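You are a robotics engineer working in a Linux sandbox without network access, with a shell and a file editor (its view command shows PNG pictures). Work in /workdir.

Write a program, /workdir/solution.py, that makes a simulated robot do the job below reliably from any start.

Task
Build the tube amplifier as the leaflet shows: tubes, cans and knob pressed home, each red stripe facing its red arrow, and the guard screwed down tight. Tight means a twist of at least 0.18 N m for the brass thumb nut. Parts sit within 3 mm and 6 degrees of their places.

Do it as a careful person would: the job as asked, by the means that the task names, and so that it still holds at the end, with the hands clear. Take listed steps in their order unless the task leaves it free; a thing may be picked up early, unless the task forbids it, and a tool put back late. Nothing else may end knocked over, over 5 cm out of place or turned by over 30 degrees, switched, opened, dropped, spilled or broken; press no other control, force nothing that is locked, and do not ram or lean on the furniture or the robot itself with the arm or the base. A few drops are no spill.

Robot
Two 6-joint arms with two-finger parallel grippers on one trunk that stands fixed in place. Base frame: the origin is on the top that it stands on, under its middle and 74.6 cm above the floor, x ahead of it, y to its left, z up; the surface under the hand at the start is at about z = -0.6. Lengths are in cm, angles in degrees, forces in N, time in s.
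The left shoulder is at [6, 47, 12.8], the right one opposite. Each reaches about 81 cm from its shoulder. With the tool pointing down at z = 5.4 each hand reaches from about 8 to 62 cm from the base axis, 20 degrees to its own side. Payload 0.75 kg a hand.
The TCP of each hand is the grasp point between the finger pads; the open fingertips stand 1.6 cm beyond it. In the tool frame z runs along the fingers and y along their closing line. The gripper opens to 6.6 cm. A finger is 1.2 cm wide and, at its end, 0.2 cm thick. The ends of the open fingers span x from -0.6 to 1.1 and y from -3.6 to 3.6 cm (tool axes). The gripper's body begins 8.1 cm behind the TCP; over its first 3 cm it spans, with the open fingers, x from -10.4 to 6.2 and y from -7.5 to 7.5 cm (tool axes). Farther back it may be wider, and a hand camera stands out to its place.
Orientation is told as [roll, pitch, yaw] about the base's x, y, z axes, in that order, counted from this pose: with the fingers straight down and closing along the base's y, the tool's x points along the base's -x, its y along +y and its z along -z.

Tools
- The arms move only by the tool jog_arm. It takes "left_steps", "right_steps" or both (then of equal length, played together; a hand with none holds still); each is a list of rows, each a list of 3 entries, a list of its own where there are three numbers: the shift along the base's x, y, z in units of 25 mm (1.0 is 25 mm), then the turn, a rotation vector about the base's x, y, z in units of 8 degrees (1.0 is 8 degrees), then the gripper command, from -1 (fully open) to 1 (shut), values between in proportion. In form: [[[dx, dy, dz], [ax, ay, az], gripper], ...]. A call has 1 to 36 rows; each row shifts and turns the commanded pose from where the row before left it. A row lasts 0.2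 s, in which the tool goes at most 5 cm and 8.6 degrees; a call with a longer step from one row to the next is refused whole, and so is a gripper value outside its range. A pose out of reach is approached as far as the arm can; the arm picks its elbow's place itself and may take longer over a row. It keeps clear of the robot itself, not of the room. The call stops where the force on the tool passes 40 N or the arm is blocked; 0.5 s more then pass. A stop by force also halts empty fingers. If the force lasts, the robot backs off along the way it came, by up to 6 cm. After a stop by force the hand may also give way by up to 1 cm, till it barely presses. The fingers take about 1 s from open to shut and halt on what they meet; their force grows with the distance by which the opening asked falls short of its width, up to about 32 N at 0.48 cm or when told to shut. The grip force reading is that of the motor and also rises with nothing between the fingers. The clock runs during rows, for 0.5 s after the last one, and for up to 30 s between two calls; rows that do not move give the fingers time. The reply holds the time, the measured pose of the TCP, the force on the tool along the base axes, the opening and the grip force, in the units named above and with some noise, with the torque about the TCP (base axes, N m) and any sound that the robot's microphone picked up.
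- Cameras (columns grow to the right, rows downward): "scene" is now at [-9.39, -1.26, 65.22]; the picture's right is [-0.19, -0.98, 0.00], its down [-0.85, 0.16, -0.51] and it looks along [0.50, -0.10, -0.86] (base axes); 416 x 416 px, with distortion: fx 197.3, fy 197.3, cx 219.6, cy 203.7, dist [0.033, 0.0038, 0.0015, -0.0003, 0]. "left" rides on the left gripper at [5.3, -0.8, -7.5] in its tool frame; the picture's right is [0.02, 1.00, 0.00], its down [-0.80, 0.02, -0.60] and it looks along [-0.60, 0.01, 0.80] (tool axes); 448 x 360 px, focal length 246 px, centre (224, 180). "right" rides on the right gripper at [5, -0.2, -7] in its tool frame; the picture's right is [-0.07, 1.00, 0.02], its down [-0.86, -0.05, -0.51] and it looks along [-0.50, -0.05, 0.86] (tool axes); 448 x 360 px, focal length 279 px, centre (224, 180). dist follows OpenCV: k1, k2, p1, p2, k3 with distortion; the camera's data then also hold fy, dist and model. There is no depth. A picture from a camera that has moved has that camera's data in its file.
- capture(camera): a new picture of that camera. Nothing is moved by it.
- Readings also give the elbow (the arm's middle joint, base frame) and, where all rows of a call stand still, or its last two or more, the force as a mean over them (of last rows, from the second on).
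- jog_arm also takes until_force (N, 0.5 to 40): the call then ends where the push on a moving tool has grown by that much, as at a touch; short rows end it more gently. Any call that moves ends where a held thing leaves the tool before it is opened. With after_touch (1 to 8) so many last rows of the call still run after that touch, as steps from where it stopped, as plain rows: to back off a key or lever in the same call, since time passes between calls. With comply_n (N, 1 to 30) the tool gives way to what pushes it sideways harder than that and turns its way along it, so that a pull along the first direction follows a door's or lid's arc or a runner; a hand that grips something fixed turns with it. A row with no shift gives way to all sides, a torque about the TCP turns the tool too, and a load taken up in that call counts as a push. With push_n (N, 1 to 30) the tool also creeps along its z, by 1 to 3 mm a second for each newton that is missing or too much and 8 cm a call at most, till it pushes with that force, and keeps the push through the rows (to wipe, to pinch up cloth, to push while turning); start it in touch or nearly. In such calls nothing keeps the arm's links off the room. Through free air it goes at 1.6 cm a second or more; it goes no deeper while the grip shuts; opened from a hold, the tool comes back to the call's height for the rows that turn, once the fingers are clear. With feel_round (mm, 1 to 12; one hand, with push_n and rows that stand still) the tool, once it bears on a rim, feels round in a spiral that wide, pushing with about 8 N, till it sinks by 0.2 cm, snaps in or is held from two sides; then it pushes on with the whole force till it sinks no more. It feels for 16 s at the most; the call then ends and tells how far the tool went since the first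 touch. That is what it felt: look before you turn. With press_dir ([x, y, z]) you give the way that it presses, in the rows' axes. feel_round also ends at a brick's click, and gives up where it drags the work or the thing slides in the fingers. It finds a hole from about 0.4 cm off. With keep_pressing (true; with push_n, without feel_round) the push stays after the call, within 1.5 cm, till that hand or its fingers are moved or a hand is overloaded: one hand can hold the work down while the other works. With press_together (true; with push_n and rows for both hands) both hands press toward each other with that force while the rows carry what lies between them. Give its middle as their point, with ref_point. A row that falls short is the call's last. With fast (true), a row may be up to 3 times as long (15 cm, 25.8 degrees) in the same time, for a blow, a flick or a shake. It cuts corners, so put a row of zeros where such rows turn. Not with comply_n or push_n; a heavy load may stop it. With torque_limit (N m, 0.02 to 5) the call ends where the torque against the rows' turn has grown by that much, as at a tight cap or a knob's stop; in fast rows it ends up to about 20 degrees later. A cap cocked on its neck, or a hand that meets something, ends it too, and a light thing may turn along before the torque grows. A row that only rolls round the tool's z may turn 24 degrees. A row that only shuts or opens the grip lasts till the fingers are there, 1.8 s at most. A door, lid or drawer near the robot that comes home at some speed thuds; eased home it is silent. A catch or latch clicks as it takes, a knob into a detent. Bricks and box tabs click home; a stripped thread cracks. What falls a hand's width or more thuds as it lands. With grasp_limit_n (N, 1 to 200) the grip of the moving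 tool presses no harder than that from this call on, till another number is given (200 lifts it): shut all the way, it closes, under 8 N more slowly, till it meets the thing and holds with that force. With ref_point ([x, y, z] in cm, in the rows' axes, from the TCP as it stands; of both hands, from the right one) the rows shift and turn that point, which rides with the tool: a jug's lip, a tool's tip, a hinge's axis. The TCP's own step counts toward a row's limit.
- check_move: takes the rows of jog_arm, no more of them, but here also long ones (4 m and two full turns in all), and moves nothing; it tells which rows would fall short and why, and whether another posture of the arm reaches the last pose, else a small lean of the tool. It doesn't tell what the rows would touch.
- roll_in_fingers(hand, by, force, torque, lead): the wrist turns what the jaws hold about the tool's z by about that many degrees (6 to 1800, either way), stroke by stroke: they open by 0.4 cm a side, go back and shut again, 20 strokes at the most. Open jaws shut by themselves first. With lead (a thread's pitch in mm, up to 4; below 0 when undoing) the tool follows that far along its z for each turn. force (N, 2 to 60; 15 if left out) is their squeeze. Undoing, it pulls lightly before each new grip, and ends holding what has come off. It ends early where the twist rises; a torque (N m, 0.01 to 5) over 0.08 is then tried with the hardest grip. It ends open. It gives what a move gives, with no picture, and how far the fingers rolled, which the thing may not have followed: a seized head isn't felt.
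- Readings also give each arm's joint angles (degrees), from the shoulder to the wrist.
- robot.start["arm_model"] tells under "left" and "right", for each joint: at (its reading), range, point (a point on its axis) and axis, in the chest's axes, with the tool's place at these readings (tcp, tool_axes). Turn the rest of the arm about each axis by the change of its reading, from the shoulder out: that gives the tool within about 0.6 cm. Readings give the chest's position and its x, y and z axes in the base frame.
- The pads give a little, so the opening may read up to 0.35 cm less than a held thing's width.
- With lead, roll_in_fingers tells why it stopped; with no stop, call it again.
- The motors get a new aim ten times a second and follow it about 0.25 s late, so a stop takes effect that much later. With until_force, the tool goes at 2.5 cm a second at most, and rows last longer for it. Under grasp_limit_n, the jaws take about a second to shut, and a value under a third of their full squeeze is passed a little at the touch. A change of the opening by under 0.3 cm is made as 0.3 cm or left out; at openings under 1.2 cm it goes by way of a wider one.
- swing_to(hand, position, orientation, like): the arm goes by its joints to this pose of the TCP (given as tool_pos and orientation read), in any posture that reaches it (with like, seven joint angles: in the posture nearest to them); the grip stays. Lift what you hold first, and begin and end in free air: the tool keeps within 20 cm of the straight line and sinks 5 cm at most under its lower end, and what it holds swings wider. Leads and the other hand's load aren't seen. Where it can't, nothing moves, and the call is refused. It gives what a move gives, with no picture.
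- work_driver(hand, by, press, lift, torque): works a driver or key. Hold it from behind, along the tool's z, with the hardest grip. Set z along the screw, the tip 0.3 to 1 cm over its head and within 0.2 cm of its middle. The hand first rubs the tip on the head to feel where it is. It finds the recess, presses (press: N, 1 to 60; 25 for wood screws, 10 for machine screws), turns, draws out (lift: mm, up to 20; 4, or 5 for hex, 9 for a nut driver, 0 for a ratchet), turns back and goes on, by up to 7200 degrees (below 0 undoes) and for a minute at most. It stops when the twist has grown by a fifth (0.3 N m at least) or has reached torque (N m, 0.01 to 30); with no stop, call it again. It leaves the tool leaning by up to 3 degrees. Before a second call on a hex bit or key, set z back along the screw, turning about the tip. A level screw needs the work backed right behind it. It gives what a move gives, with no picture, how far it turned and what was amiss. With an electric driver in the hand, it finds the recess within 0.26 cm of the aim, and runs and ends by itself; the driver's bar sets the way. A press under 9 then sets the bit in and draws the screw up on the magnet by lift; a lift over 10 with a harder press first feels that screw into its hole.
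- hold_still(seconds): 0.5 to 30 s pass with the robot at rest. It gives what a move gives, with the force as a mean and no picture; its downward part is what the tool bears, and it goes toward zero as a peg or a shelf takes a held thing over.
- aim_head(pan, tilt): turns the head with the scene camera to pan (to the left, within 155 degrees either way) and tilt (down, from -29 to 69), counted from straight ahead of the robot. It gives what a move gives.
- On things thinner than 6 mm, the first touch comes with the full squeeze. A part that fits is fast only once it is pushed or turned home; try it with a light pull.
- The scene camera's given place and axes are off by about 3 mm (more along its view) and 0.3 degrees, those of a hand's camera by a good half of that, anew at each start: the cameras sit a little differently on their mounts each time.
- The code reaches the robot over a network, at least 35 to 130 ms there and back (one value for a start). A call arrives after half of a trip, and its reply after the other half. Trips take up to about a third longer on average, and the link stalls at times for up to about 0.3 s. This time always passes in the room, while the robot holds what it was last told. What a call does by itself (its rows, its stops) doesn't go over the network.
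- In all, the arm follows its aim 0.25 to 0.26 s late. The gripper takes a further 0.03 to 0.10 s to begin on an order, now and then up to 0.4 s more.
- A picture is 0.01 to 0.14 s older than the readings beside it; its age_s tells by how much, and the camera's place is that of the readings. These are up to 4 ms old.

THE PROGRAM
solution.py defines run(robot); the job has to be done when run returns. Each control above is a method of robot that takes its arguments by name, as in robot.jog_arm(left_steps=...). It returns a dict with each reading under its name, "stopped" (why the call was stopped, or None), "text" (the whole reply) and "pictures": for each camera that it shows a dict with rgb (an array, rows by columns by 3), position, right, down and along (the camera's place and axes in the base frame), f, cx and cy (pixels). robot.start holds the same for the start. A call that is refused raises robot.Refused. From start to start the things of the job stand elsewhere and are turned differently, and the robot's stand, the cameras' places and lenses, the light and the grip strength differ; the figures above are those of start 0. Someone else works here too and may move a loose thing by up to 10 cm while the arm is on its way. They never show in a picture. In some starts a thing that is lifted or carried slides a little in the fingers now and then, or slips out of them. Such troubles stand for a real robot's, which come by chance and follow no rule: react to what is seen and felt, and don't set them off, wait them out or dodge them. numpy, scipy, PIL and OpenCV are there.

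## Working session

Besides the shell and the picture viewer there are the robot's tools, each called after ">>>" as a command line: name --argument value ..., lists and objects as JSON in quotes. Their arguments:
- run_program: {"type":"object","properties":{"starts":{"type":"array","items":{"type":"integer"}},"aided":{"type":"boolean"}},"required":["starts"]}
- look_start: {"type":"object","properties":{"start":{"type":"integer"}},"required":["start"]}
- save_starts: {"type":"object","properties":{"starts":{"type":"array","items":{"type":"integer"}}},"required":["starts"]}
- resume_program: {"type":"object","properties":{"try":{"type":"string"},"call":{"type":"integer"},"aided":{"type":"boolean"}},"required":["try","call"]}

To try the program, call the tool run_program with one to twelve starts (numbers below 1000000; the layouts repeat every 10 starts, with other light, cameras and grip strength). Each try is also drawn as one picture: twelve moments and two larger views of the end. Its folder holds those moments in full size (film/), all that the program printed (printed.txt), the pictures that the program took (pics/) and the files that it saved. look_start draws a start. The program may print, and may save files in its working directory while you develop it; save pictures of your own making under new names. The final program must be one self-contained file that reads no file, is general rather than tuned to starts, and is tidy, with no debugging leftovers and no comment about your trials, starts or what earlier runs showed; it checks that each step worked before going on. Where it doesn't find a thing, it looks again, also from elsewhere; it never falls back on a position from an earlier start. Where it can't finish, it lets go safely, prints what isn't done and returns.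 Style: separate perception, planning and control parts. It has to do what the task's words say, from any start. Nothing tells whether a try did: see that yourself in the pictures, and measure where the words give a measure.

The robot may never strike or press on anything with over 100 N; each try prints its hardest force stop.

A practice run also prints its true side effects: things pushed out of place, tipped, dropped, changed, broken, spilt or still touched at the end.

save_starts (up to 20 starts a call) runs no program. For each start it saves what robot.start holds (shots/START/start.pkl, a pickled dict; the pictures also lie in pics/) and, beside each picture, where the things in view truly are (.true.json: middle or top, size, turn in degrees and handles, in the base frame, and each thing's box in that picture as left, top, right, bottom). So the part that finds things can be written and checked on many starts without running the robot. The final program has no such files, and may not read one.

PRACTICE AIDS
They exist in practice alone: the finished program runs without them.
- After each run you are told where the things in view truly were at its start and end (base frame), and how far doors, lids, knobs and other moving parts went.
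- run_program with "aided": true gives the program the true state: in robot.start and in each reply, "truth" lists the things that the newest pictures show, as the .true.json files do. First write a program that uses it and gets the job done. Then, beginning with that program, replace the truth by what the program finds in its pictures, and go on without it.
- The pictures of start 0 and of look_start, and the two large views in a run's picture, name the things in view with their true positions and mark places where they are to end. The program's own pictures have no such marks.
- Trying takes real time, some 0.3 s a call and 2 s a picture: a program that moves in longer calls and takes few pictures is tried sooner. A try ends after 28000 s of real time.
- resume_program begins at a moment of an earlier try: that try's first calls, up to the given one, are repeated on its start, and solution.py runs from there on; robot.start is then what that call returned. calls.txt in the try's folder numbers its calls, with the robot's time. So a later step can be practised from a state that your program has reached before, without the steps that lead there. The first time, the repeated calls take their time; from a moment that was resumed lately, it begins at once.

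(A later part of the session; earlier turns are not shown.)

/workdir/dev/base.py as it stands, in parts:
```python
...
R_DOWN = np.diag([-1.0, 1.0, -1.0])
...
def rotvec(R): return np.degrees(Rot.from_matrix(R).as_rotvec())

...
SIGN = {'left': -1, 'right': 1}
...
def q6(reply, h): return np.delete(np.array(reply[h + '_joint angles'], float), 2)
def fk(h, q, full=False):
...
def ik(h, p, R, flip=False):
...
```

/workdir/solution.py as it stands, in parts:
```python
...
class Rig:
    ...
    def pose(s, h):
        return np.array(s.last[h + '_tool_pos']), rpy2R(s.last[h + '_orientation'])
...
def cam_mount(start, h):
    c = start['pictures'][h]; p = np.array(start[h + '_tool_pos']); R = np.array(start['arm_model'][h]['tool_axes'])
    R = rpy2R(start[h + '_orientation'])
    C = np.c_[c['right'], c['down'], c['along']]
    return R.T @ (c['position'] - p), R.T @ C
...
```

```bash
cd /workdir && cat > dev/e4.py <<'EOF'
def run(robot):
    np.set_printoptions(precision=2,suppress=True,linewidth=200)
    print(time.time())
    out=[]
    r=robot.start
    H=('left','right')
    aim={}
    for h in H:
        p=np.array([36,-47.*SIGN[h],26]); r=robot.swing_to(hand=h,position=p.tolist(),orientation=[0,0,0]); aim[h]=ik(h,p,R_DOWN)
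    print(robot.check_move(left_steps=[[[0,0,0],[0,0,0],-1]]))
    print(robot.check_move(left_steps=[[[20,0,0],[0,0,0],-1]]))
    q0=aim['left'].copy()
    rng=np.random.default_rng(0)
    def go(q,tag):
        n=int(abs(q-aim['left']).max()/2.5)+1; rows={}
        for h in H:
            P=[fk(h,aim[h]+(q-aim[h])*t) for t in np.linspace(0,1,n+1)]
            rows[h+'_steps']=[[((b[0]-a[0])/2.5).tolist(),(rotvec(b[1]@a[1].T)/8).tolist(),-1] for a,b in zip(P,P[1:])]+[[[0,0,0],[0,0,0],-1]]*5
            aim[h]=q
        r=robot.jog_arm(**rows); out.append((tag,q,r)); print(tag,q,q6(r,'left')-q,q6(r,'right')-q,r['stopped'])
    for k in range(8):
        while True:
            q=q0+rng.uniform(-1,1,6)*[20,30,30,30,25,30]
            if 24<fk('left',q)[0][2]<45 and fk('left',q)[0][0]<55 and q[4]<115: break
        go(q,'far')
        s=rng.choice([-1,1],6)
        go(q+3*s,'a'); go(q-1*s,'b')
    go(q0,'home')
    print(robot.check_move(left_steps=[[[20,0,0],[0,0,0],-1]]))
    pickle.dump(out,open('out.pkl','wb'))
    print(time.time())
EOF
cat dev/base.py dev/e4.py > solution.py
```

```text
(no output)
```

>>> run_program --starts '[6,3,4]'

```text
start 6: the program ran to its end; ended at 74 s after 30 calls; force stops 0; side effects: none; picture: runs/006_start6/film.png
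truly, at the start (base frame, cm): amplifier chassis middle [44.0, 18.8, 9.0], turned -77.0 degrees; guard pillar middle [45.8, -5.1, 5.8], turned -138.0 degrees; guard pillar middle [43.5, -11.1, 5.8], turned 70.0 degrees; tube guard middle [23.8, -7.9, 2.4], turned -94.0 degrees; large vacuum tube middle [45.7, 42.5, 2.3], turned 171.0 degrees; large vacuum tube middle [51.6, 38.1, 2.3], turned -28.0 degrees; small vacuum tube middle [23.4, 37.7, 0.8], turned -167.0 degrees; small vacuum tube middle [18.1, 56.7, 0.8], turned -14.0 degrees; capacitor can middle [49.2, 50.1, 2.0], turned 66.0 degrees; capacitor can middle [23.2, 59.2, 1.0], turned 112.0 degrees; brass thumb nut middle [19.3, -8.6, 1.6], turned -132.0 degrees; brass thumb nut middle [24.0, 14.4, 1.6], turned -154.0 degrees; volume knob middle [19.7, 36.8, 0.7], turned -107.0 degrees; amplifier project board middle [38.5, 15.2, 1.3], turned -99.0 degrees; duster middle [25.6, -39.5, 1.3], its own corners [[20.1, -36.7, 1.1], [19.7, -44.9, -0.1], [34.4, -34.0, -0.1], [30.1, -26.2, 0.1]], 32% lying open; amplifier leaflet middle [69.8, 29.8, 13.6], turned -97.0 degrees
truly, at the end (base frame, cm): amplifier chassis middle [44.0, 18.8, 9.0], turned -77.0 degrees; guard pillar middle [45.8, -5.1, 5.8], turned -138.0 degrees; guard pillar middle [43.5, -11.1, 5.8], turned 70.0 degrees; tube guard middle [23.8, -7.9, 2.4], turned -94.0 degrees; large vacuum tube middle [45.7, 42.5, 2.3], turned 171.0 degrees; large vacuum tube middle [51.6, 38.1, 2.3], turned -28.0 degrees; small vacuum tube middle [23.4, 37.7, 0.8], turned -167.0 degrees; small vacuum tube middle [18.1, 56.7, 0.8], turned -14.0 degrees; capacitor can middle [49.2, 50.1, 2.0], turned 66.0 degrees; capacitor can middle [23.2, 59.2, 1.0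], turned 112.0 degrees; brass thumb nut middle [19.3, -8.6, 1.6], turned -132.0 degrees; brass thumb nut middle [24.0, 14.4, 1.6], turned -154.0 degrees; volume knob middle [19.7, 36.8, 0.7], turned -107.0 degrees; duster middle [25.6, -39.5, 1.3], its own corners [[20.1, -36.7, 1.1], [19.7, -44.9, -0.1], [34.4, -34.0, -0.1], [30.1, -26.2, 0.1]], 32% lying open; purple band t-shirt middle [41.0, 75.0, 4.2], its own corners (two of the hem, then the upper outer ends) [[28.0, 76.7, 0.3], [42.0, 77.3, 0.0], [29.2, 64.1, -0.1], [33.9, 82.3, -0.1]], the middle of its top edge [53.3, 70.5, 0.3], 13% lying open; amplifier project board middle [38.5, 15.2, 1.3], turned -99.0 degrees
0.57  22.42  82.3    6.39] [-0.27 -0.06 -0.17  0.08 -0.    0.01] [-0.37 -0.16  0.23  0.18 -0.2  -0.19] None
far [-10.43  11.57  69.59  -9.83  77.46  -2.98] [ 0.13  0.03  1.11  0.13  0.14 -0.02] [ 0.13  0.23  0.81  0.33  0.44 -0.02] None
a [ -7.43  14.57  72.59 -12.83  80.46  -5.98] [-0.07  0.03  0.21  0.13 -0.36  0.18] [-0.07  0.23  0.01  0.33  0.04  0.08] None
b [-11.43  10.57  68.59  -8.83  76.46  -1.98] [0.33 2.23 0.91 0.03 0.14 0.08] [ 0.13  2.23  0.51  0.03  0.64 -0.22] None
far [ 12.39  -7.39  83.38  -5.23 110.85   7.59] [-0.29  1.79 -0.48  0.13  0.05 -0.09] [-0.29  1.79 -0.18  0.13 -0.25 -0.29] None
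a [ 15.39  -4.39  86.38  -8.23 107.85  10.59] [-0.49  0.19 -0.38  0.33  0.25 -0.29] [ 0.01  0.09 -0.08  0.03  0.15 -0.09] None
b [ 11.39  -8.39  82.38  -4.23 111.85   6.59] [0.11 1.89 0.42 0.03 0.15 0.01] [ 0.01  1.69  0.52  0.03 -0.05  0.21] None
far [  6.1  -24.59 108.23  26.63  76.28  21.89] [-0.    1.59 -0.33 -0.13  0.52 -0.29] [ 0.3   1.59 -0.43 -0.53  0.42 -0.09] None
a [  3.1  -27.59 105.23  23.63  73.28  18.89] [ 0.2   1.39  0.77 -0.23  0.32  0.21] [0.2  1.39 0.67 0.17 0.32 0.21] None
b [  7.1  -23.59 109.23  27.63  77.28  22.89] [-0.1  -0.11 -0.03 -0.23 -0.18 -0.19] [-0.    0.09 -0.33 -0.33  0.02 -0.09] None
far [ 15.25 -10.38  86.73  29.7   85.74 -19.04] [-0.15  0.18  0.47 -0.2   0.06  0.24] [-0.15  0.08  0.87 -0.2  -0.24  0.14] None
a [ 12.25  -7.38  83.73  32.7   82.74 -16.04] [ 0.05  0.28  0.37 -0.3   0.56 -0.06] [ 0.25  0.38  0.47 -0.5   0.26  0.04] None
b [ 16.25 -11.38  87.73  28.7   86.74 -20.04] [-0.25  1.88 -0.23  0.   -0.04  0.04] [-0.15  1.68  0.07 -0.1  -0.44  0.24] None
far [  3.13 -29.37  97.64   1.41  74.39  28.92] [ 0.07  1.07  0.16 -0.01  0.11 -0.12] [ 0.27  1.27 -0.04 -0.01  0.41 -0.22] None
a [  0.13 -26.37  94.64  -1.59  77.39  31.92] [ 0.27  0.07  0.76 -0.21 -0.19  0.28] [ 0.47  0.17  0.46 -0.11  0.21  0.28] None
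b [  4.13 -30.37  98.64   2.41  73.39  27.92] [ 0.17  1.27 -0.24 -0.51  0.41  0.28] [-0.13  1.17 -0.04  0.09  0.31  0.18] None
home [ -0.   -11.02  96.08  -0.    94.94  -0.  ] [ 0.1   0.12  0.62  0.2  -0.14  0.1 ] [ 0.2   0.32  0.52  0.2  -0.04  0.3 ] None
{'stopped': None, 'text': 'left hand would fall short: row 1 (row 1: the arm is stretched; short by 29.3 cm and 0.0 degrees; no clear posture reaches the last pose from here)', 'left hand would fall short': 'row 1 (row 1: the arm is stretched; short by 29.3 cm and 0.0 degrees; no clear posture reaches the last pose from here)', 'pictures': {}}
1799052636.6887274

start 3: the program ran to its end; ended at 74 s after 30 calls; force stops 0; side effects: none; picture: runs/006_start3/film.png
truly, at the start (base frame, cm): amplifier chassis middle [37.6, 17.2, 8.7], turned -92.0 degrees; guard pillar middle [40.2, -2.8, 5.5], turned 65.0 degrees; guard pillar middle [43.8, -11.2, 5.5], turned -150.0 degrees; tube guard middle [22.9, -8.1, 2.0], turned 88.0 degrees; large vacuum tube middle [43.7, 54.0, 1.9], turned -40.0 degrees; large vacuum tube middle [45.5, 43.7, 1.9], turned 22.0 degrees; small vacuum tube middle [21.6, 24.9, 1.4], turned -79.0 degrees; small vacuum tube middle [17.3, 56.2, 0.5], turned 149.0 degrees; capacitor can middle [39.8, 32.8, 1.6], turned -24.0 degrees; capacitor can middle [20.1, 20.5, 1.6], turned -100.0 degrees; brass thumb nut middle [15.6, -8.4, 0.2], turned 134.0 degrees; brass thumb nut middle [14.1, 7.7, 0.2], turned -42.0 degrees; volume knob middle [16.1, 31.7, 0.3], turned -7.0 degrees; duster middle [26.3, -38.4, 0.9], its own corners [[20.6, -36.1, 0.7], [20.9, -44.2, -0.5], [34.7, -32.1, -0.5], [29.7, -24.7, -0.3]], 32% lying open; amplifier project board middle [34.7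, 17.3, 0.9], turned -92.0 degrees
truly, at the end (base frame, cm): amplifier chassis middle [37.6, 17.2, 8.7], turned -92.0 degrees; guard pillar middle [40.2, -2.8, 5.5], turned 65.0 degrees; guard pillar middle [43.8, -11.2, 5.5], turned -150.0 degrees; tube guard middle [22.9, -8.1, 2.0], turned 88.0 degrees; large vacuum tube middle [43.7, 54.0, 1.9], turned -40.0 degrees; large vacuum tube middle [45.5, 43.7, 1.9], turned 22.0 degrees; small vacuum tube middle [21.6, 24.9, 1.4], turned -79.0 degrees; small vacuum tube middle [17.3, 56.2, 0.5], turned 149.0 degrees; capacitor can middle [39.8, 32.8, 1.6], turned -24.0 degrees; capacitor can middle [20.1, 20.5, 1.6], turned -100.0 degrees; brass thumb nut middle [15.6, -8.4, 0.2], turned 134.0 degrees; brass thumb nut middle [14.1, 7.7, 0.2], turned -42.0 degrees; volume knob middle [16.1, 31.7, 0.3], turned -7.0 degrees; duster middle [26.3, -38.4, 0.9], its own corners [[20.6, -36.1, 0.7], [20.9, -44.2, -0.5], [34.7, -32.1, -0.5], [29.7, -24.7, -0.3]], 32% lying open; amplifier leaflet middle [65.5, 37.1, 11.8], turned -93.0 degrees; amplifier project board middle [34.7, 17.3, 0.9], turned -92.0 degrees
 82.3    6.39] [-0.07  0.04 -0.07 -0.02 -0.2   0.21] [-0.57 -0.16  0.23  0.38 -0.3  -0.49] None
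far [-10.43  11.57  69.59  -9.83  77.46  -2.98] [0.23 0.23 0.71 0.33 0.44 0.08] [ 0.13  0.23  0.71  0.33  0.34 -0.02] None
a [ -7.43  14.57  72.59 -12.83  80.46  -5.98] [ 0.03  0.23 -0.09  0.03  0.04  0.38] [-0.27  0.13 -0.29  0.33  0.04  0.08] None
b [-11.43  10.57  68.59  -8.83  76.46  -1.98] [ 0.43  1.63  2.11 -0.37 -0.26 -0.12] [ 0.03  2.43  0.21  0.03  0.74 -0.42] None
far [ 12.39  -7.39  83.38  -5.23 110.85   7.59] [-0.19  1.79 -0.28 -0.07 -0.25 -0.19] [-0.39  1.99 -0.48 -0.07 -0.05 -0.59] None
a [ 15.39  -4.39  86.38  -8.23 107.85  10.59] [-0.29  0.19 -0.28  0.23  0.15 -0.49] [-0.29  0.09 -0.38  0.03  0.35 -0.29] None
b [ 11.39  -8.39  82.38  -4.23 111.85   6.59] [ 0.01  1.89  0.32 -0.17 -0.05  0.01] [ 0.11  1.79  0.52 -0.07 -0.15  0.01] None
far [  6.1  -24.59 108.23  26.63  76.28  21.89] [-0.    1.39 -0.23 -0.33  0.32 -0.09] [ 0.6   1.39 -0.23 -0.83  0.22  0.51] None
a [  3.1  -27.59 105.23  23.63  73.28  18.89] [ 0.2   1.39  0.77 -0.03  0.42 -0.09] [-0.1   1.19  0.87  0.07  0.52 -0.09] None
b [  7.1  -23.59 109.23  27.63  77.28  22.89] [ 0.2   0.49 -0.53 -0.33 -0.38  0.11] [-0.1  -0.11 -0.03 -0.23 -0.18 -0.09] None
far [ 15.25 -10.38  86.73  29.7   85.74 -19.04] [-0.15  0.08  0.87 -0.3  -0.24  0.14] [ 0.15  0.08  0.57 -0.4  -0.34  0.34] None
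a [ 12.25  -7.38  83.73  32.7   82.74 -16.04] [ 0.05  0.38  0.57 -0.3   0.26 -0.26] [ 0.25  0.38  0.27 -0.4   0.46  0.24] None
b [ 16.25 -11.38  87.73  28.7   86.74 -20.04] [ 0.05  1.88 -0.33 -0.4  -0.04  0.34] [-0.15  2.08 -0.53  0.    0.06  0.14] None
far [  3.13 -29.37  97.64   1.41  74.39  28.92] [ 0.47  1.07 -0.04 -0.31  0.41  0.08] [ 0.37  1.27  0.06 -0.21  0.11  0.38] None
a [  0.13 -26.37  94.64  -1.59  77.39  31.92] [ 0.07 -0.13  0.76  0.09  0.11 -0.22] [ 0.37  0.07  0.36 -0.11  0.41  0.08] None
b [  4.13 -30.37  98.64   2.41  73.39  27.92] [ 0.27  1.37 -0.44 -0.31  0.61  0.28] [-0.13  1.27 -0.04 -0.21  0.31  0.28] None
home [ -0.   -11.02  96.08  -0.    94.94  -0.  ] [ 0.1   0.02  0.82  0.1  -0.34  0.2 ] [ 0.2  -0.18  0.82  0.2  -0.54  0.2 ] None
{'stopped': None, 'text': 'left hand would fall short: row 1 (row 1: the arm is stretched; short by 29.3 cm and 0.0 degrees; no clear posture reaches the last pose from here)', 'left hand would fall short': 'row 1 (row 1: the arm is stretched; short by 29.3 cm and 0.0 degrees; no clear posture reaches the last pose from here)', 'pictures': {}}
1799052645.4095845

start 4: the program ran to its end; ended at 74 s after 30 calls; force stops 0; side effects: none; picture: runs/006_start4/film.png
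truly, at the start (base frame, cm): amplifier chassis middle [40.2, 12.2, 8.4], turned -85.0 degrees; guard pillar middle [45.1, -14.6, 5.2], turned -15.0 degrees; guard pillar middle [43.5, -21.6, 5.2], turned -178.0 degrees; tube guard middle [26.5, -17.4, 1.8], turned 88.0 degrees; large vacuum tube middle [43.9, 31.0, 1.7], turned 31.0 degrees; large vacuum tube middle [41.0, 47.1, 1.6], turned 131.0 degrees; small vacuum tube middle [17.2, 19.8, 0.3], turned -140.0 degrees; small vacuum tube middle [15.2, 28.8, 0.3], turned -14.0 degrees; capacitor can middle [46.4, 35.9, 1.5], turned -68.0 degrees; capacitor can middle [18.1, 15.4, 0.5], turned -1.0 degrees; brass thumb nut middle [38.2, -28.1, 1.0], turned -40.0 degrees; brass thumb nut middle [32.1, -20.4, 1.0], turned 139.0 degrees; volume knob middle [24.0, 10.1, 1.1], turned 81.0 degrees; duster middle [30.9, -48.2, 0.8], its own corners [[25.2, -46.2, 0.5], [25.8, -54.3, -0.6], [39.0, -41.7, -0.6], [33.7, -34.5, -0.5]], 32% lying open; amplifier project board middle [36.9, 7.7, 0.7], turned -90.0 degrees; amplifier leaflet middle [66.2, 25.9, 13.0], turned -90.0 degrees
truly, at the end (base frame, cm): amplifier chassis middle [40.2, 12.2, 8.4], turned -85.0 degrees; guard pillar middle [45.1, -14.6, 5.2], turned -15.0 degrees; guard pillar middle [43.5, -21.6, 5.2], turned -178.0 degrees; tube guard middle [26.5, -17.4, 1.8], turned 88.0 degrees; large vacuum tube middle [43.9, 31.0, 1.7], turned 31.0 degrees; large vacuum tube middle [41.0, 47.1, 1.6], turned 131.0 degrees; small vacuum tube middle [17.2, 19.8, 0.3], turned -140.0 degrees; small vacuum tube middle [15.2, 28.8, 0.3], turned -14.0 degrees; capacitor can middle [46.4, 35.9, 1.5], turned -68.0 degrees; capacitor can middle [18.1, 15.4, 0.5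], turned -1.0 degrees; brass thumb nut middle [38.2, -28.1, 1.0], turned -40.0 degrees; brass thumb nut middle [32.1, -20.4, 1.0], turned 139.0 degrees; volume knob middle [24.0, 10.1, 1.1], turned 81.0 degrees; duster middle [30.9, -48.2, 0.8], its own corners [[25.2, -46.2, 0.5], [25.8, -54.3, -0.6], [39.0, -41.7, -0.6], [33.7, -34.5, -0.5]], 32% lying open; purple band t-shirt middle [31.6, 67.2, 3.7], its own corners (two of the hem, then the upper outer ends) [[18.5, 67.3, -0.3], [32.4, 69.7, -0.5], [21.4, 55.0, -0.6], [23.7, 73.6, -0.6]], the middle of its top edge [44.4, 64.4, -0.2], 13% lying open; amplifier leaflet middle [66.2, 25.9, 13.0], turned -90.0 degrees
22.42  82.3    6.39] [-0.27  0.04 -0.27  0.18  0.2   0.11] [ 0.23  0.04 -0.37 -0.42 -0.2   0.81] None
far [-10.43  11.57  69.59  -9.83  77.46  -2.98] [ 0.03  0.73 -0.19  0.23  0.54 -0.12] [ 0.03  0.63  0.11  0.53  0.64 -0.32] None
a [ -7.43  14.57  72.59 -12.83  80.46  -5.98] [-0.17  0.73 -0.99  0.23  0.44 -0.12] [-0.07  0.23 -0.09  0.23 -0.06  0.38] None
b [-11.43  10.57  68.59  -8.83  76.46  -1.98] [ 0.33  2.43  0.61 -0.07  0.44 -0.12] [ 0.03  2.43  0.41 -0.07  0.64 -0.42] None
far [ 12.39  -7.39  83.38  -5.23 110.85   7.59] [-0.19  1.79 -0.08  0.03 -0.25 -0.19] [-0.09  1.59 -0.08 -0.07 -0.35 -0.19] None
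a [ 15.39  -4.39  86.38  -8.23 107.85  10.59] [ 0.01  0.19 -0.28  0.33  0.15  0.01] [-0.39  0.29 -0.08  0.33 -0.05 -0.59] None
b [ 11.39  -8.39  82.38  -4.23 111.85   6.59] [ 0.31  1.69  0.62 -0.17 -0.25  0.31] [ 0.31  1.79  0.62 -0.27 -0.15  0.11] None
far [  6.1  -24.59 108.23  26.63  76.28  21.89] [-0.    1.49 -0.23 -0.43  0.62 -0.19] [ 0.2   1.39 -0.33 -0.43  0.32  0.21] None
a [  3.1  -27.59 105.23  23.63  73.28  18.89] [-0.2   1.19  0.67  0.07  0.52 -0.19] [ 0.4   1.29  0.27 -0.43  0.52  0.41] None
b [  7.1  -23.59 109.23  27.63  77.28  22.89] [-0.   -0.01  0.27 -0.23 -0.18 -0.09] [-0.1   0.29 -0.53 -0.43  0.02 -0.19] None
far [ 15.25 -10.38  86.73  29.7   85.74 -19.04] [-0.15  0.18  0.77 -0.2  -0.04 -0.06] [-0.05 -0.12  1.17 -0.5  -0.54  0.34] None
a [ 12.25  -7.38  83.73  32.7   82.74 -16.04] [ 0.15 -0.02  0.77 -0.4   0.06  0.04] [ 0.25  0.28  0.57 -0.6   0.36 -0.06] None
b [ 16.25 -11.38  87.73  28.7   86.74 -20.04] [-0.15  1.58 -0.03  0.   -0.24  0.04] [ 0.05  1.58 -0.03 -0.1  -0.34  0.34] None
far [  3.13 -29.37  97.64   1.41  74.39  28.92] [ 0.07  1.37 -0.24  0.19  0.41 -0.22] [ 0.27  1.27 -0.24 -0.11  0.51 -0.12] None
a [  0.13 -26.37  94.64  -1.59  77.39  31.92] [-0.13 -0.13  0.76 -0.01 -0.09 -0.02] [ 0.47  0.07  0.86 -0.01  0.01  0.18] None
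b [  4.13 -30.37  98.64   2.41  73.39  27.92] [-0.33  1.17 -0.14  0.09  0.51  0.08] [-0.13  1.37 -0.34 -0.01  0.51 -0.02] None
home [ -0.   -11.02  96.08  -0.    94.94  -0.  ] [0.1  0.02 0.42 0.2  0.16 0.2 ] [0.3  0.22 0.42 0.   0.36 0.1 ] None
{'stopped': None, 'text': 'left hand would fall short: row 1 (row 1: the arm is stretched; short by 29.3 cm and 0.0 degrees; no clear posture reaches the last pose from here)', 'left hand would fall short': 'row 1 (row 1: the arm is stretched; short by 29.3 cm and 0.0 degrees; no clear posture reaches the last pose from here)', 'pictures': {}}
1799052645.8184547
```

```bash
cd /workdir; for d in $(ls -d runs/*|tail -3); do head -1 $d/printed.txt; tail -1 $d/printed.txt; done; cut -c1-700 runs/006*/printed.txt | sed 's/array//g; s/  */ /g' | head -40
```

```text
1799052596.138926
1799052645.4095845
1799052594.6994512
1799052645.8184547
1799052588.6571982
1799052636.6887274
1799052596.138926
{'stopped': None, 'text': 'every row is in reach', 'every row is in reach': '', 'pictures': {}}
{'stopped': None, 'text': 'left hand would fall short: row 1 (row 1: the arm is stretched; short by 29.3 cm and 0.0 degrees; no clear posture reaches the last pose from here)', 'left hand would fall short': 'row 1 (row 1: the arm is stretched; short by 29.3 cm and 0.0 degrees; no clear posture reaches the last pose from here)', 'pictures': {}}
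far [ 14.3 -39. 109.85 -19.46 113.1 2.49] [-0.3 1. -0.25 0.16 -0.2 -0.39] [ 0.5 0.8 0.15 0.16 -0.1 0.51] None
a [ 11.3 -42. 106.85 -22.46 110.1 -0.51] [ 0.1 0.9 0.75 0.16 0.3 -0.09] [0.4 1. 0.65 0.16 0.3 0.31] None
b [ 15.3 -38. 110.85 -18.46 114.1 3.49] [-0.6 -0.7 -0.05 -0.14 -0.4 -0.79] [ 0.1 -0.5 0.05 0.06 -0.2 -0.09] None
far [ 8.86 -9.5 84.69 -0.85 114.42 26.04] [ 0.14 -0.1 1.01 0.05 -0.12 -0.34] [ 0.24 -0.1 0.81 -0.15 -0.32 -0.04] None
a [ 11.86 -12.5 87.69 2.15 111.42 23.04] [-0.16 1.6 0.11 0.05 0.08 0.16] [-0.16 1.7 -0.29 -0.05 0.48 0.06] None
b [ 7.86 -8.5 83.69 -1.85 115.42 27.04] [ 0.54 -0.1 1.01 0.05 -0.42 0.06] [ 0.24 0.2 0.51 0.35 -0.02 -0.04] None
far [ 3.77 -20.74 89.57 23.42 81.3 7.39] [ 0.23 1.54 0.03 -0.42 0.1 0.31] [ 0.13 1.34 0.13 -0.32 0.1 0.21] None
a [ 0.77 -23.74 86.57 26.42 78.3 10.39] [-0.07 1.44 0.53 -0.22 0.5 -0.19] [-0.07 1.54 0.33 -0.12 0.6 -0.39] None
b [ 4.77 -19.74 90.57 22.42 82.3 6.39] [-0.07 0.04 -0.07 -0.02 -0.2 0.21] [-0.57 -0.16 0.23 0.38 -0.3 -0.49] None
far [-10.43 11.57 69.59 -9.83 77.46 -2.98] [0.23 0.23 0.71 0.33 0.44 0.08] [ 0.13 0.23 0.71 0.33 0.34 -0.02] None
a [ -7.43 14.57 72.59 -12.83 80.46 -5.98] [ 0.03 0.23 -0.09 0.03 0.04 0.38] [-0.27 0.13 -0.29 0.33 0.04 0.08] None
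b [-11.43 10.57 68.59 -8.83 76.46 -1.98] [ 0.43 1.63 2.11 -0.37 -0.26 -0.12] [ 0.03 2.43 0.21 0.03 0.74 -0.42] None
far [ 12.39 -7.39 83.38 -5.23 110.85 7.59] [-0.19 1.79 -0.28 -0.07 -0.25 -0.19] [-0.39 1.99 -0.48 -0.07 -0.05 -0.59] None
a [ 15.39 -4.39 86.38 -8.23 107.85 10.59] [-0.29 0.19 -0.28 0.23 0.15 -0.49] [-0.29 0.09 -0.38 0.03 0.35 -0.29] None
b [ 11.39 -8.39 82.38 -4.23 111.85 6.59] [ 0.01 1.89 0.32 -0.17 -0.05 0.01] [ 0.11 1.79 0.52 -0.07 -0.15 0.01] None
far [ 6.1 -24.59 108.23 26.63 76.28 21.89] [-0. 1.39 -0.23 -0.33 0.32 -0.09] [ 0.6 1.39 -0.23 -0.83 0.22 0.51] None
a [ 3.1 -27.59 105.23 23.63 73.28 18.89] [ 0.2 1.39 0.77 -0.03 0.42 -0.09] [-0.1 1.19 0.87 0.07 0.52 -0.09] None
b [ 7.1 -23.59 109.23 27.63 77.28 22.89] [ 0.2 0.49 -0.53 -0.33 -0.38 0.11] [-0.1 -0.11 -0.03 -0.23 -0.18 -0.09] None
far [ 15.25 -10.38 86.73 29.7 85.74 -19.04] [-0.15 0.08 0.87 -0.3 -0.24 0.14] [ 0.15 0.08 0.57 -0.4 -0.34 0.34] None
a [ 12.25 -7.38 83.73 32.7 82.74 -16.04] [ 0.05 0.38 0.57 -0.3 0.26 -0.26] [ 0.25 0.38 0.27 -0.4 0.46 0.24] None
b [ 16.25 -11.38 87.73 28.7 86.74 -20.04] [ 0.05 1.88 -0.33 -0.4 -0.04 0.34] [-0.15 2.08 -0.53 0. 0.06 0.14] None
far [ 3.13 -29.37 97.64 1.41 74.39 28.92] [ 0.47 1.07 -0.04 -0.31 0.41 0.08] [ 0.37 1.27 0.06 -0.21 0.11 0.38] None
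a [ 0.13 -26.37 94.64 -1.59 77.39 31.92] [ 0.07 -0.13 0.76 0.09 0.11 -0.22] [ 0.37 0.07 0.36 -0.11 0.41 0.08] None
b [ 4.13 -30.37 98.64 2.41 73.39 27.92] [ 0.27 1.37 -0.44 -0.31 0.61 0.28] [-0.13 1.27 -0.04 -0.21 0.31 0.28] None
home [ -0. -11.02 96.08 -0. 94.94 -0. ] [ 0.1 0.02 0.82 0.1 -0.34 0.2 ] [ 0.2 -0.18 0.82 0.2 -0.54 0.2 ] None
{'stopped': None, 'text': 'left hand would fall short: row 1 (row 1: the arm is stretched; short by 29.3 cm and 0.0 degrees; no clear posture reaches the last pose from here)', 'left hand would fall short': 'row 1 (row 1: the arm is stretched; short by 29.3 cm and 0.0 degrees; no clear posture reaches the last pose from here)', 'pictures': {}}
1799052645.4095845
1799052594.6994512
{'stopped': None, 'text': 'every row is in reach', 'every row is in reach': '', 'pictures': {}}
{'stopped': None, 'text': 'left hand would fall short: row 1 (row 1: the arm is stretched; short by 29.2 cm and 0.0 degrees; no clear posture reaches the last pose from here)', 'left hand would fall short': 'row 1 (row 1: the arm is stretched; short by 29.2 cm and 0.0 degrees; no clear posture reaches the last pose from here)', 'pictures': {}}
far [ 14.3 -39. 109.85 -19.46 113.1 2.49] [-0.9 0.9 -0.25 0.46 -0.4 -0.69] [-0.7 0.9 -0.25 0.56 -0.5 -0.39] None
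a [ 11.3 -42. 106.85 -22.46 110.1 -0.51] [-0.2 1.3 0.55 0.36 0.2 -0.09] [-0.1 0.6 0.75 0.36 0.2 -0.09] None
b [ 15.3 -38. 110.85 -18.46 114.1 3.49] [ 0.2 -0.4 -0.15 -0.04 -0.1 0.01] [ 0.4 -0.2 -0.05 -0.04 -0.1 0.21] None
far [ 8.86 -9.5 84.69 -0.85 114.42 26.04] [ 0.04 0.2 0.61 -0.15 0.08 -0.44] [-0.06 0.3 0.61 0.05 -0.12 -0.34] None
a [ 11.86 -12.5 87.69 2.15 111.42 23.04] [-0.26 1.9 -0.29 -0.25 0.38 0.16] [-0.26 1.4 -0.09 -0.15 0.18 -0.24] None
b [ 7.86 -8.5 83.69 -1.85 115.42 27.04] [ 0.44 -0. 0.81 0.05 -0.22 0.06] [ 0.14 0.1 1.01 0.25 -0.32 -0.14] None
far [ 3.77 -20.74 89.57 23.42 81.3 7.39] [ 0.23 1.54 -0.37 -0.52 0.6 0.51] [ 0.33 1.24 -0.07 -0.52 0.5 0.31] None
```

```bash
mkdir -p /workdir/src && cd /workdir
cat > build.sh <<'EOF'
#!/bin/sh
cd /workdir
python3 - "$@" <<'PY'
import sys, glob
parts=[open(f).read().strip('\n') for f in sorted(glob.glob('src/*.py'))+sys.argv[1:]]
open('solution.py','w').write('\n\n\n'.join(parts)+'\n')
open('dev/lib.py','w').write('\n\n\n'.join(parts[:len(glob.glob('src/*.py'))])+'\n')
compile(open('solution.py').read(),'solution.py','exec')
PY
EOF
chmod +x build.sh
cat > src/00_head.py <<'EOF'
"""Builds the tube amplifier: cans, large tubes, small tubes, knob, pillars, guard, thumb nuts.

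Lengths are in cm, angles in degrees, forces in N. A pose is a 4 x 4 matrix.
"""
import itertools
from collections import namedtuple
from dataclasses import dataclass, field

import cv2
import numpy as np
from scipy.optimize import least_squares
from scipy.spatial.transform import Rotation


class Setback(Exception):
    """A step did not work out; the caller looks again and tries anew."""
EOF
cat > src/10_geometry.py <<'EOF'
# ======================================================================================
# Geometry and kinematics
# ======================================================================================

X, Y, Z = np.eye(3)
HANDS = ("left", "right")


def norm(v):
    return np.linalg.norm(v, axis=-1)


def unit(v):
    v = np.asarray(v, float)
    return v / np.maximum(norm(v), 1e-9)[..., None]


def dot(a, b):
    return (a * b).sum(-1)


def wrap(degrees):
    return (degrees + 180.0) % 360.0 - 180.0


def heading(v):
    return np.degrees(np.arctan2(v[..., 1], v[..., 0]))


def angle_between(a, b):
    return np.degrees(np.arccos(np.clip(dot(unit(a), unit(b)), -1, 1)))


def shift(x=0.0, y=0.0, z=0.0):
    """Pure translations; the arguments broadcast."""
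    offset = np.stack(np.broadcast_arrays(x, y, z), -1)
    out = np.tile(np.eye(4), offset.shape[:-1] + (1, 1))
    out[..., :3, 3] = offset
    return out


def shift_by(offset):
    return shift(*np.moveaxis(np.asarray(offset, float), -1, 0))


def turn(axis, degrees):
    """Pure rotations about the axis named "x", "y" or "z"."""
    angle = np.radians(np.asarray(degrees, float))
    i, j = {"x": (1, 2), "y": (2, 0), "z": (0, 1)}[axis]
    out = np.tile(np.eye(4), angle.shape + (1, 1))
    out[..., i, i] = out[..., j, j] = np.cos(angle)
    out[..., j, i] = np.sin(angle)
    out[..., i, j] = -np.sin(angle)
    return out


def twist(step):
    """The pose made of a shift (first three numbers) and a rotation vector (last three)."""
    step = np.asarray(step, float)
    out = shift_by(step[..., :3])
    out[..., :3, :3] = Rotation.from_rotvec(step[..., 3:], degrees=True).as_matrix()
    return out


def untwist(pose):
    spin = Rotation.from_matrix(pose[..., :3, :3]).as_rotvec(degrees=True)
    return np.concatenate([pose[..., :3, 3], spin], -1)


def inverse(pose):
    out = np.array(pose)
    out[..., :3, :3] = np.swapaxes(pose[..., :3, :3], -1, -2)
    out[..., :3, 3:] = -out[..., :3, :3] @ pose[..., :3, 3:]
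    return out


def apply(pose, points):
    """Points (n, 3) or one point, carried by one pose or by a stack of poses."""
    points = np.asarray(points, float)
    if points.ndim == 1:
        return pose[..., :3, :3] @ points + pose[..., :3, 3]
    return points @ np.swapaxes(pose[..., :3, :3], -1, -2) + pose[..., None, :3, 3]


def origin(pose):
    return pose[..., :3, 3]


def axis_of(pose):
    return pose[..., :3, 2]


def frame(point, z_axis, x_hint):
    """The pose at a point with this z axis and its x axis nearest to the hint."""
    z_axis = unit(z_axis)
    y_axis = unit(np.cross(z_axis, x_hint))
    out = shift_by(point)
    out[:3, :3] = np.column_stack([np.cross(y_axis, z_axis), y_axis, z_axis])
    return out


def grid(*ranges):
    """All combinations of the given values, as one flat array for each range."""
    return [values.ravel() for values in np.meshgrid(*ranges, indexing="ij")]


class Kinematics:
    """One arm. Joint angles are true ones; the motors read them with an offset and some flex."""

    UPPER_ARM = (5.955, 30.0)
    FOREARM = 30.0
    HAND = 19.97
    LOW = np.array([-170.0, -98.0, 19.0, -170.0, 12.0, -171.0])
    HIGH = np.array([170.0, 67.0, 172.0, 170.0, 119.0, 171.0])
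    # link, mass in kg, centre of mass in the link's frame
    MASSES = ((1, 0.79, (2, 0, 20.6)), (2, 0.32, (0, 0, 10.5)), (3, 0.41, (0, 0, -4.9)),
              (4, 0.115, (0, 0, 4.7)), (5, 0.6, (-1.0, 0, -9.0)))

    def __init__(self, hand, start):
        self.side = 1.0 if hand == "right" else -1.0
        self.shoulder = np.array(start["arm_model"][hand]["point"][1]) + [0, 0, 12.8]
        self.offset = np.zeros(6)
        self.flex = np.zeros(6)

    def links(self, q):
        """Poses of turret, upper arm, forearm, forearm's end, wrist and tool."""
        q = np.moveaxis(np.asarray(q, float), -1, 0)
        turret = shift_by(self.shoulder) @ turn("z", self.side * q[0])
        upper = turret @ turn("y", q[1])
        fore = upper @ shift(self.UPPER_ARM[0], 0, self.UPPER_ARM[1]) @ turn("y", q[2])
        end = fore @ shift(z=self.FOREARM) @ turn("z", self.side * q[3])
        wrist = end @ turn("y", q[4])
        tool = wrist @ shift(z=self.HAND) @ turn("z", self.side * q[5])
        return turret, upper, fore, end, wrist, tool

    def tool(self, q):
        return self.links(q)[5]

    def joints(self, tool):
        """Joint angles for tool poses; NaN where the wrist is out of reach."""
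        reach = origin(tool) - self.HAND * axis_of(tool) - self.shoulder
        swing, radius = heading(reach), norm(reach[..., :2])
        upper, kink = np.hypot(*self.UPPER_ARM), np.arctan2(*self.UPPER_ARM)
        cosine = (dot(reach, reach) - upper ** 2 - self.FOREARM ** 2) / (2 * upper * self.FOREARM)
        bend = np.arccos(np.where(np.abs(cosine) <= 1, cosine, np.nan))
        lean = np.arctan2(radius, reach[..., 2]) - np.arctan2(
            self.FOREARM * np.sin(bend), upper + self.FOREARM * np.cos(bend))
        rest = turn("y", -np.degrees(lean + bend)) @ turn("z", -swing) @ tool
        return np.stack([
            self.side * swing, np.degrees(lean - kink), np.degrees(bend + kink),
            self.side * heading(rest[..., :3, 2]),
            np.degrees(np.arccos(np.clip(rest[..., 2, 2], -1, 1))),
            self.side * np.degrees(np.arctan2(rest[..., 2, 1], -rest[..., 2, 0]))], -1)

    def slack(self, q):
        """Degrees left to the nearest joint limit; negative where out of reach."""
        motors = q - self.offset
        return np.nan_to_num(np.minimum(motors - self.LOW, self.HIGH - motors).min(-1), nan=-99.0)

    def jacobian(self, q, point=None):
        """Shift of a point on the tool (cm) and turn of the tool (rad) for a radian of each joint."""
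        links = self.links(q)
        point = origin(links[5]) if point is None else point
        axes = np.array([link[:3, 1] if j in (1, 2, 4) else self.side * link[:3, 2]
                         for j, link in enumerate(links)])
        levers = point - np.array([origin(link) for link in links])
        return np.vstack([np.cross(axes, levers).T, axes.T])

    def weight_torques(self, q):
        """What the arm's own weight puts on each joint, in N m."""
        links = self.links(q)
        torques = np.zeros(np.shape(q))
        for carrier, mass, centre in self.MASSES:
            place = apply(links[carrier], centre)
            for j in range(1, carrier + 1):
                axis = links[j][..., :3, 1] if j in (1, 2, 4) else self.side * axis_of(links[j])
                lever = place - origin(links[j])
                torques[..., j] += 0.0981 * mass * (lever[..., 0] * axis[..., 1]
                                                    - lever[..., 1] * axis[..., 0])
        return torques

    def true_angles(self, motors):
        return motors + self.offset + self.flex * self.weight_torques(motors)

    def motor_angles(self, q):
        return q - self.offset - self.flex * self.weight_torques(q - self.offset)
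EOF
cat > dev/fr2.py <<'EOF'
from lib import *
import pickle
np.set_printoptions(precision=3,suppress=True,linewidth=170)
st=pickle.load(open('../shots/0/start.pkl','rb'))
D=[];S=[];G=[]
for s in (3,4,6):
    O=pickle.load(open(f'../runs/006_start{s}/out.pkl','rb'))
    for h in HANDS:
        K=Kinematics(h,st); d=[];ss=[]
        for a,b in zip(O,O[1:]):
            if b[0] not in 'ab': continue
            q=np.delete(b[2][h+'_joint angles'],2); D.append(q-b[1]); S.append(np.sign(b[1]-a[1])); G.append(K.weight_torques(q))
D,S,G=map(np.array,(D,S,G))
for j in range(6):
    A=np.c_[-S[:,j],-S[:,j]*abs(G[:,j]),G[:,j],np.ones(len(D))]; o=least_squares(lambda c:A@c-D[:,j],np.zeros(4),loss='soft_l1',f_scale=.1)
    print(j,'fric, fric/Nm, sag/Nm, const',o.x,o.fun.std(),G[:,j].min(),G[:,j].max(), (o.fun*S[:,j]).reshape(6,-1).mean(1))
EOF
./build.sh; cd dev; python3 fr2.py
```

```text
0 fric, fric/Nm, sag/Nm, const [ 0.144 -0.008  0.     0.03 ] 0.20112725111012397 0.0 0.0 [-0.025  0.031 -0.025  0.     0.006 -0.006]
1 fric, fric/Nm, sag/Nm, const [0.54  0.077 0.184 0.259] 0.1827649889984155 0.10872795836092197 6.149575176385548 [-0.012  0.062  0.025 -0.085 -0.012 -0.036]
2 fric, fric/Nm, sag/Nm, const [ 0.277  0.031 -0.067  0.478] 0.2634341805454472 3.227346202309084 3.74339760237758 [ 0.145 -0.074  0.064  0.032  0.02  -0.049]
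3 fric, fric/Nm, sag/Nm, const [ 0.072  0.284  0.521 -0.007] 0.16059090506461393 -0.3725176064007345 0.23555277389979262 [-0.011  0.008  0.034  0.015 -0.01  -0.042]
4 fric, fric/Nm, sag/Nm, const [0.167 0.215 0.393 0.045] 0.181442753881571 -0.0865567138141877 0.46088055488799573 [-0.015  0.028 -0.022  0.028 -0.035 -0.009]
5 fric, fric/Nm, sag/Nm, const [ 0.129 -1.2    1.634 -0.004] 0.22460039389172717 -0.020572519528305685 0.031145233378056164 [ 0.087 -0.026 -0.088  0.043  0.024 -0.02 ]
```

```bash
cd /workdir/dev && cat > fing.py <<'EOF'
from lib import *
import pickle
def camT(P):
    M=shift_by(P['position']); M[:3,:3]=Rotation.from_matrix(np.c_[P['right'],P['down'],P['along']]).as_matrix(); return M
ims=[]
for sg in (-1,1):
    acc=[]
    for s in range(20):
        st=pickle.load(open(f'../shots/{s}/start.pkl','rb'))
        for h in HANDS:
            P=st['pictures'][h]; T=shift_by(st[h+'_tool_pos']); T[:3,:3]=Rotation.from_euler('xyz',st[h+'_orientation'],degrees=True).as_matrix()@np.diag([-1,1,-1.])
            M=inverse(camT(P))@T
            z,x=np.meshgrid(np.arange(-6,3,.01),np.arange(4,-4,-.01))
            d=apply(M,np.stack([x,0*x+sg*3.3,z],-1).reshape(-1,3)).reshape(*x.shape,3)
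            im=cv2.remap(P['rgb'].astype('f4'),(d[...,0]/d[...,2]*P['f']+223.5).astype('f4'),(d[...,1]/d[...,2]*P['f']+179.5).astype('f4'),cv2.INTER_LINEAR,borderValue=(np.nan,)*3)
            acc.append(im[::2,::2])
            if sg==1: print(s,h,origin(inverse(M)).round(1),axis_of(inverse(M)).round(2),end='; ')
    im=cv2.resize(np.clip(np.nan_to_num(np.nanmean(acc,0))*2,0,255).astype('u1'),None,fx=2,fy=2)
    im[::100]=(255,0,0); im[:,::100]=(255,0,0); im[400]=(0,255,0); im[:,600]=(0,255,0); ims.append(im)
cv2.imwrite('/tmp/m.png',cv2.resize(np.hstack(ims)[...,::-1],None,fx=.6,fy=.6,interpolation=cv2.INTER_AREA))
EOF
python3 fing.py 2>/dev/null | cut -c1-900
```

```text
0 left [ 5.3 -0.8 -7.5] [-0.61  0.01  0.8 ]; 0 right [ 5.  -0.1 -7. ] [-0.51 -0.05  0.86]; 1 left [ 4.9  0.1 -7.3] [-0.58  0.02  0.81]; 1 right [ 5.4  0.3 -7.3] [-0.58 -0.06  0.81]; 2 left [ 4.5  0.2 -7.4] [-0.52  0.04  0.85]; 2 right [ 4.7  0.1 -7.5] [-0.5  -0.01  0.86]; 3 left [ 5.  -0.8 -7.1] [-0.54  0.    0.84]; 3 right [ 4.8  0.6 -7.2] [-0.54  0.02  0.84]; 4 left [ 4.7 -0.3 -7.5] [-0.55  0.02  0.83]; 4 right [ 4.7  0.8 -7.6] [-0.55  0.02  0.84]; 5 left [ 5.3 -0.9 -7.6] [-0.54 -0.04  0.84]; 5 right [ 4.9 -0.2 -7.2] [-0.61 -0.06  0.79]; 6 left [ 5.3  0.2 -7.3] [-0.6   0.07  0.8 ]; 6 right [ 5.   0.2 -7.6] [-0.53 -0.05  0.85]; 7 left [ 5.3 -0.6 -7.5] [-0.59  0.07  0.8 ]; 7 right [ 5.2  0.5 -7.1] [-0.63 -0.1   0.77]; 8 left [ 4.9 -0.6 -7.5] [-0.57 -0.02  0.82]; 8 right [ 4.2 -0.3 -7.1] [-0.57  0.01  0.82]; 9 left [ 5.4 -0.3 -7.4] [-0.52 -0.    0.86]; 9 right [ 4.4  0.7 -7.1] [-0.57 -0.0
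```

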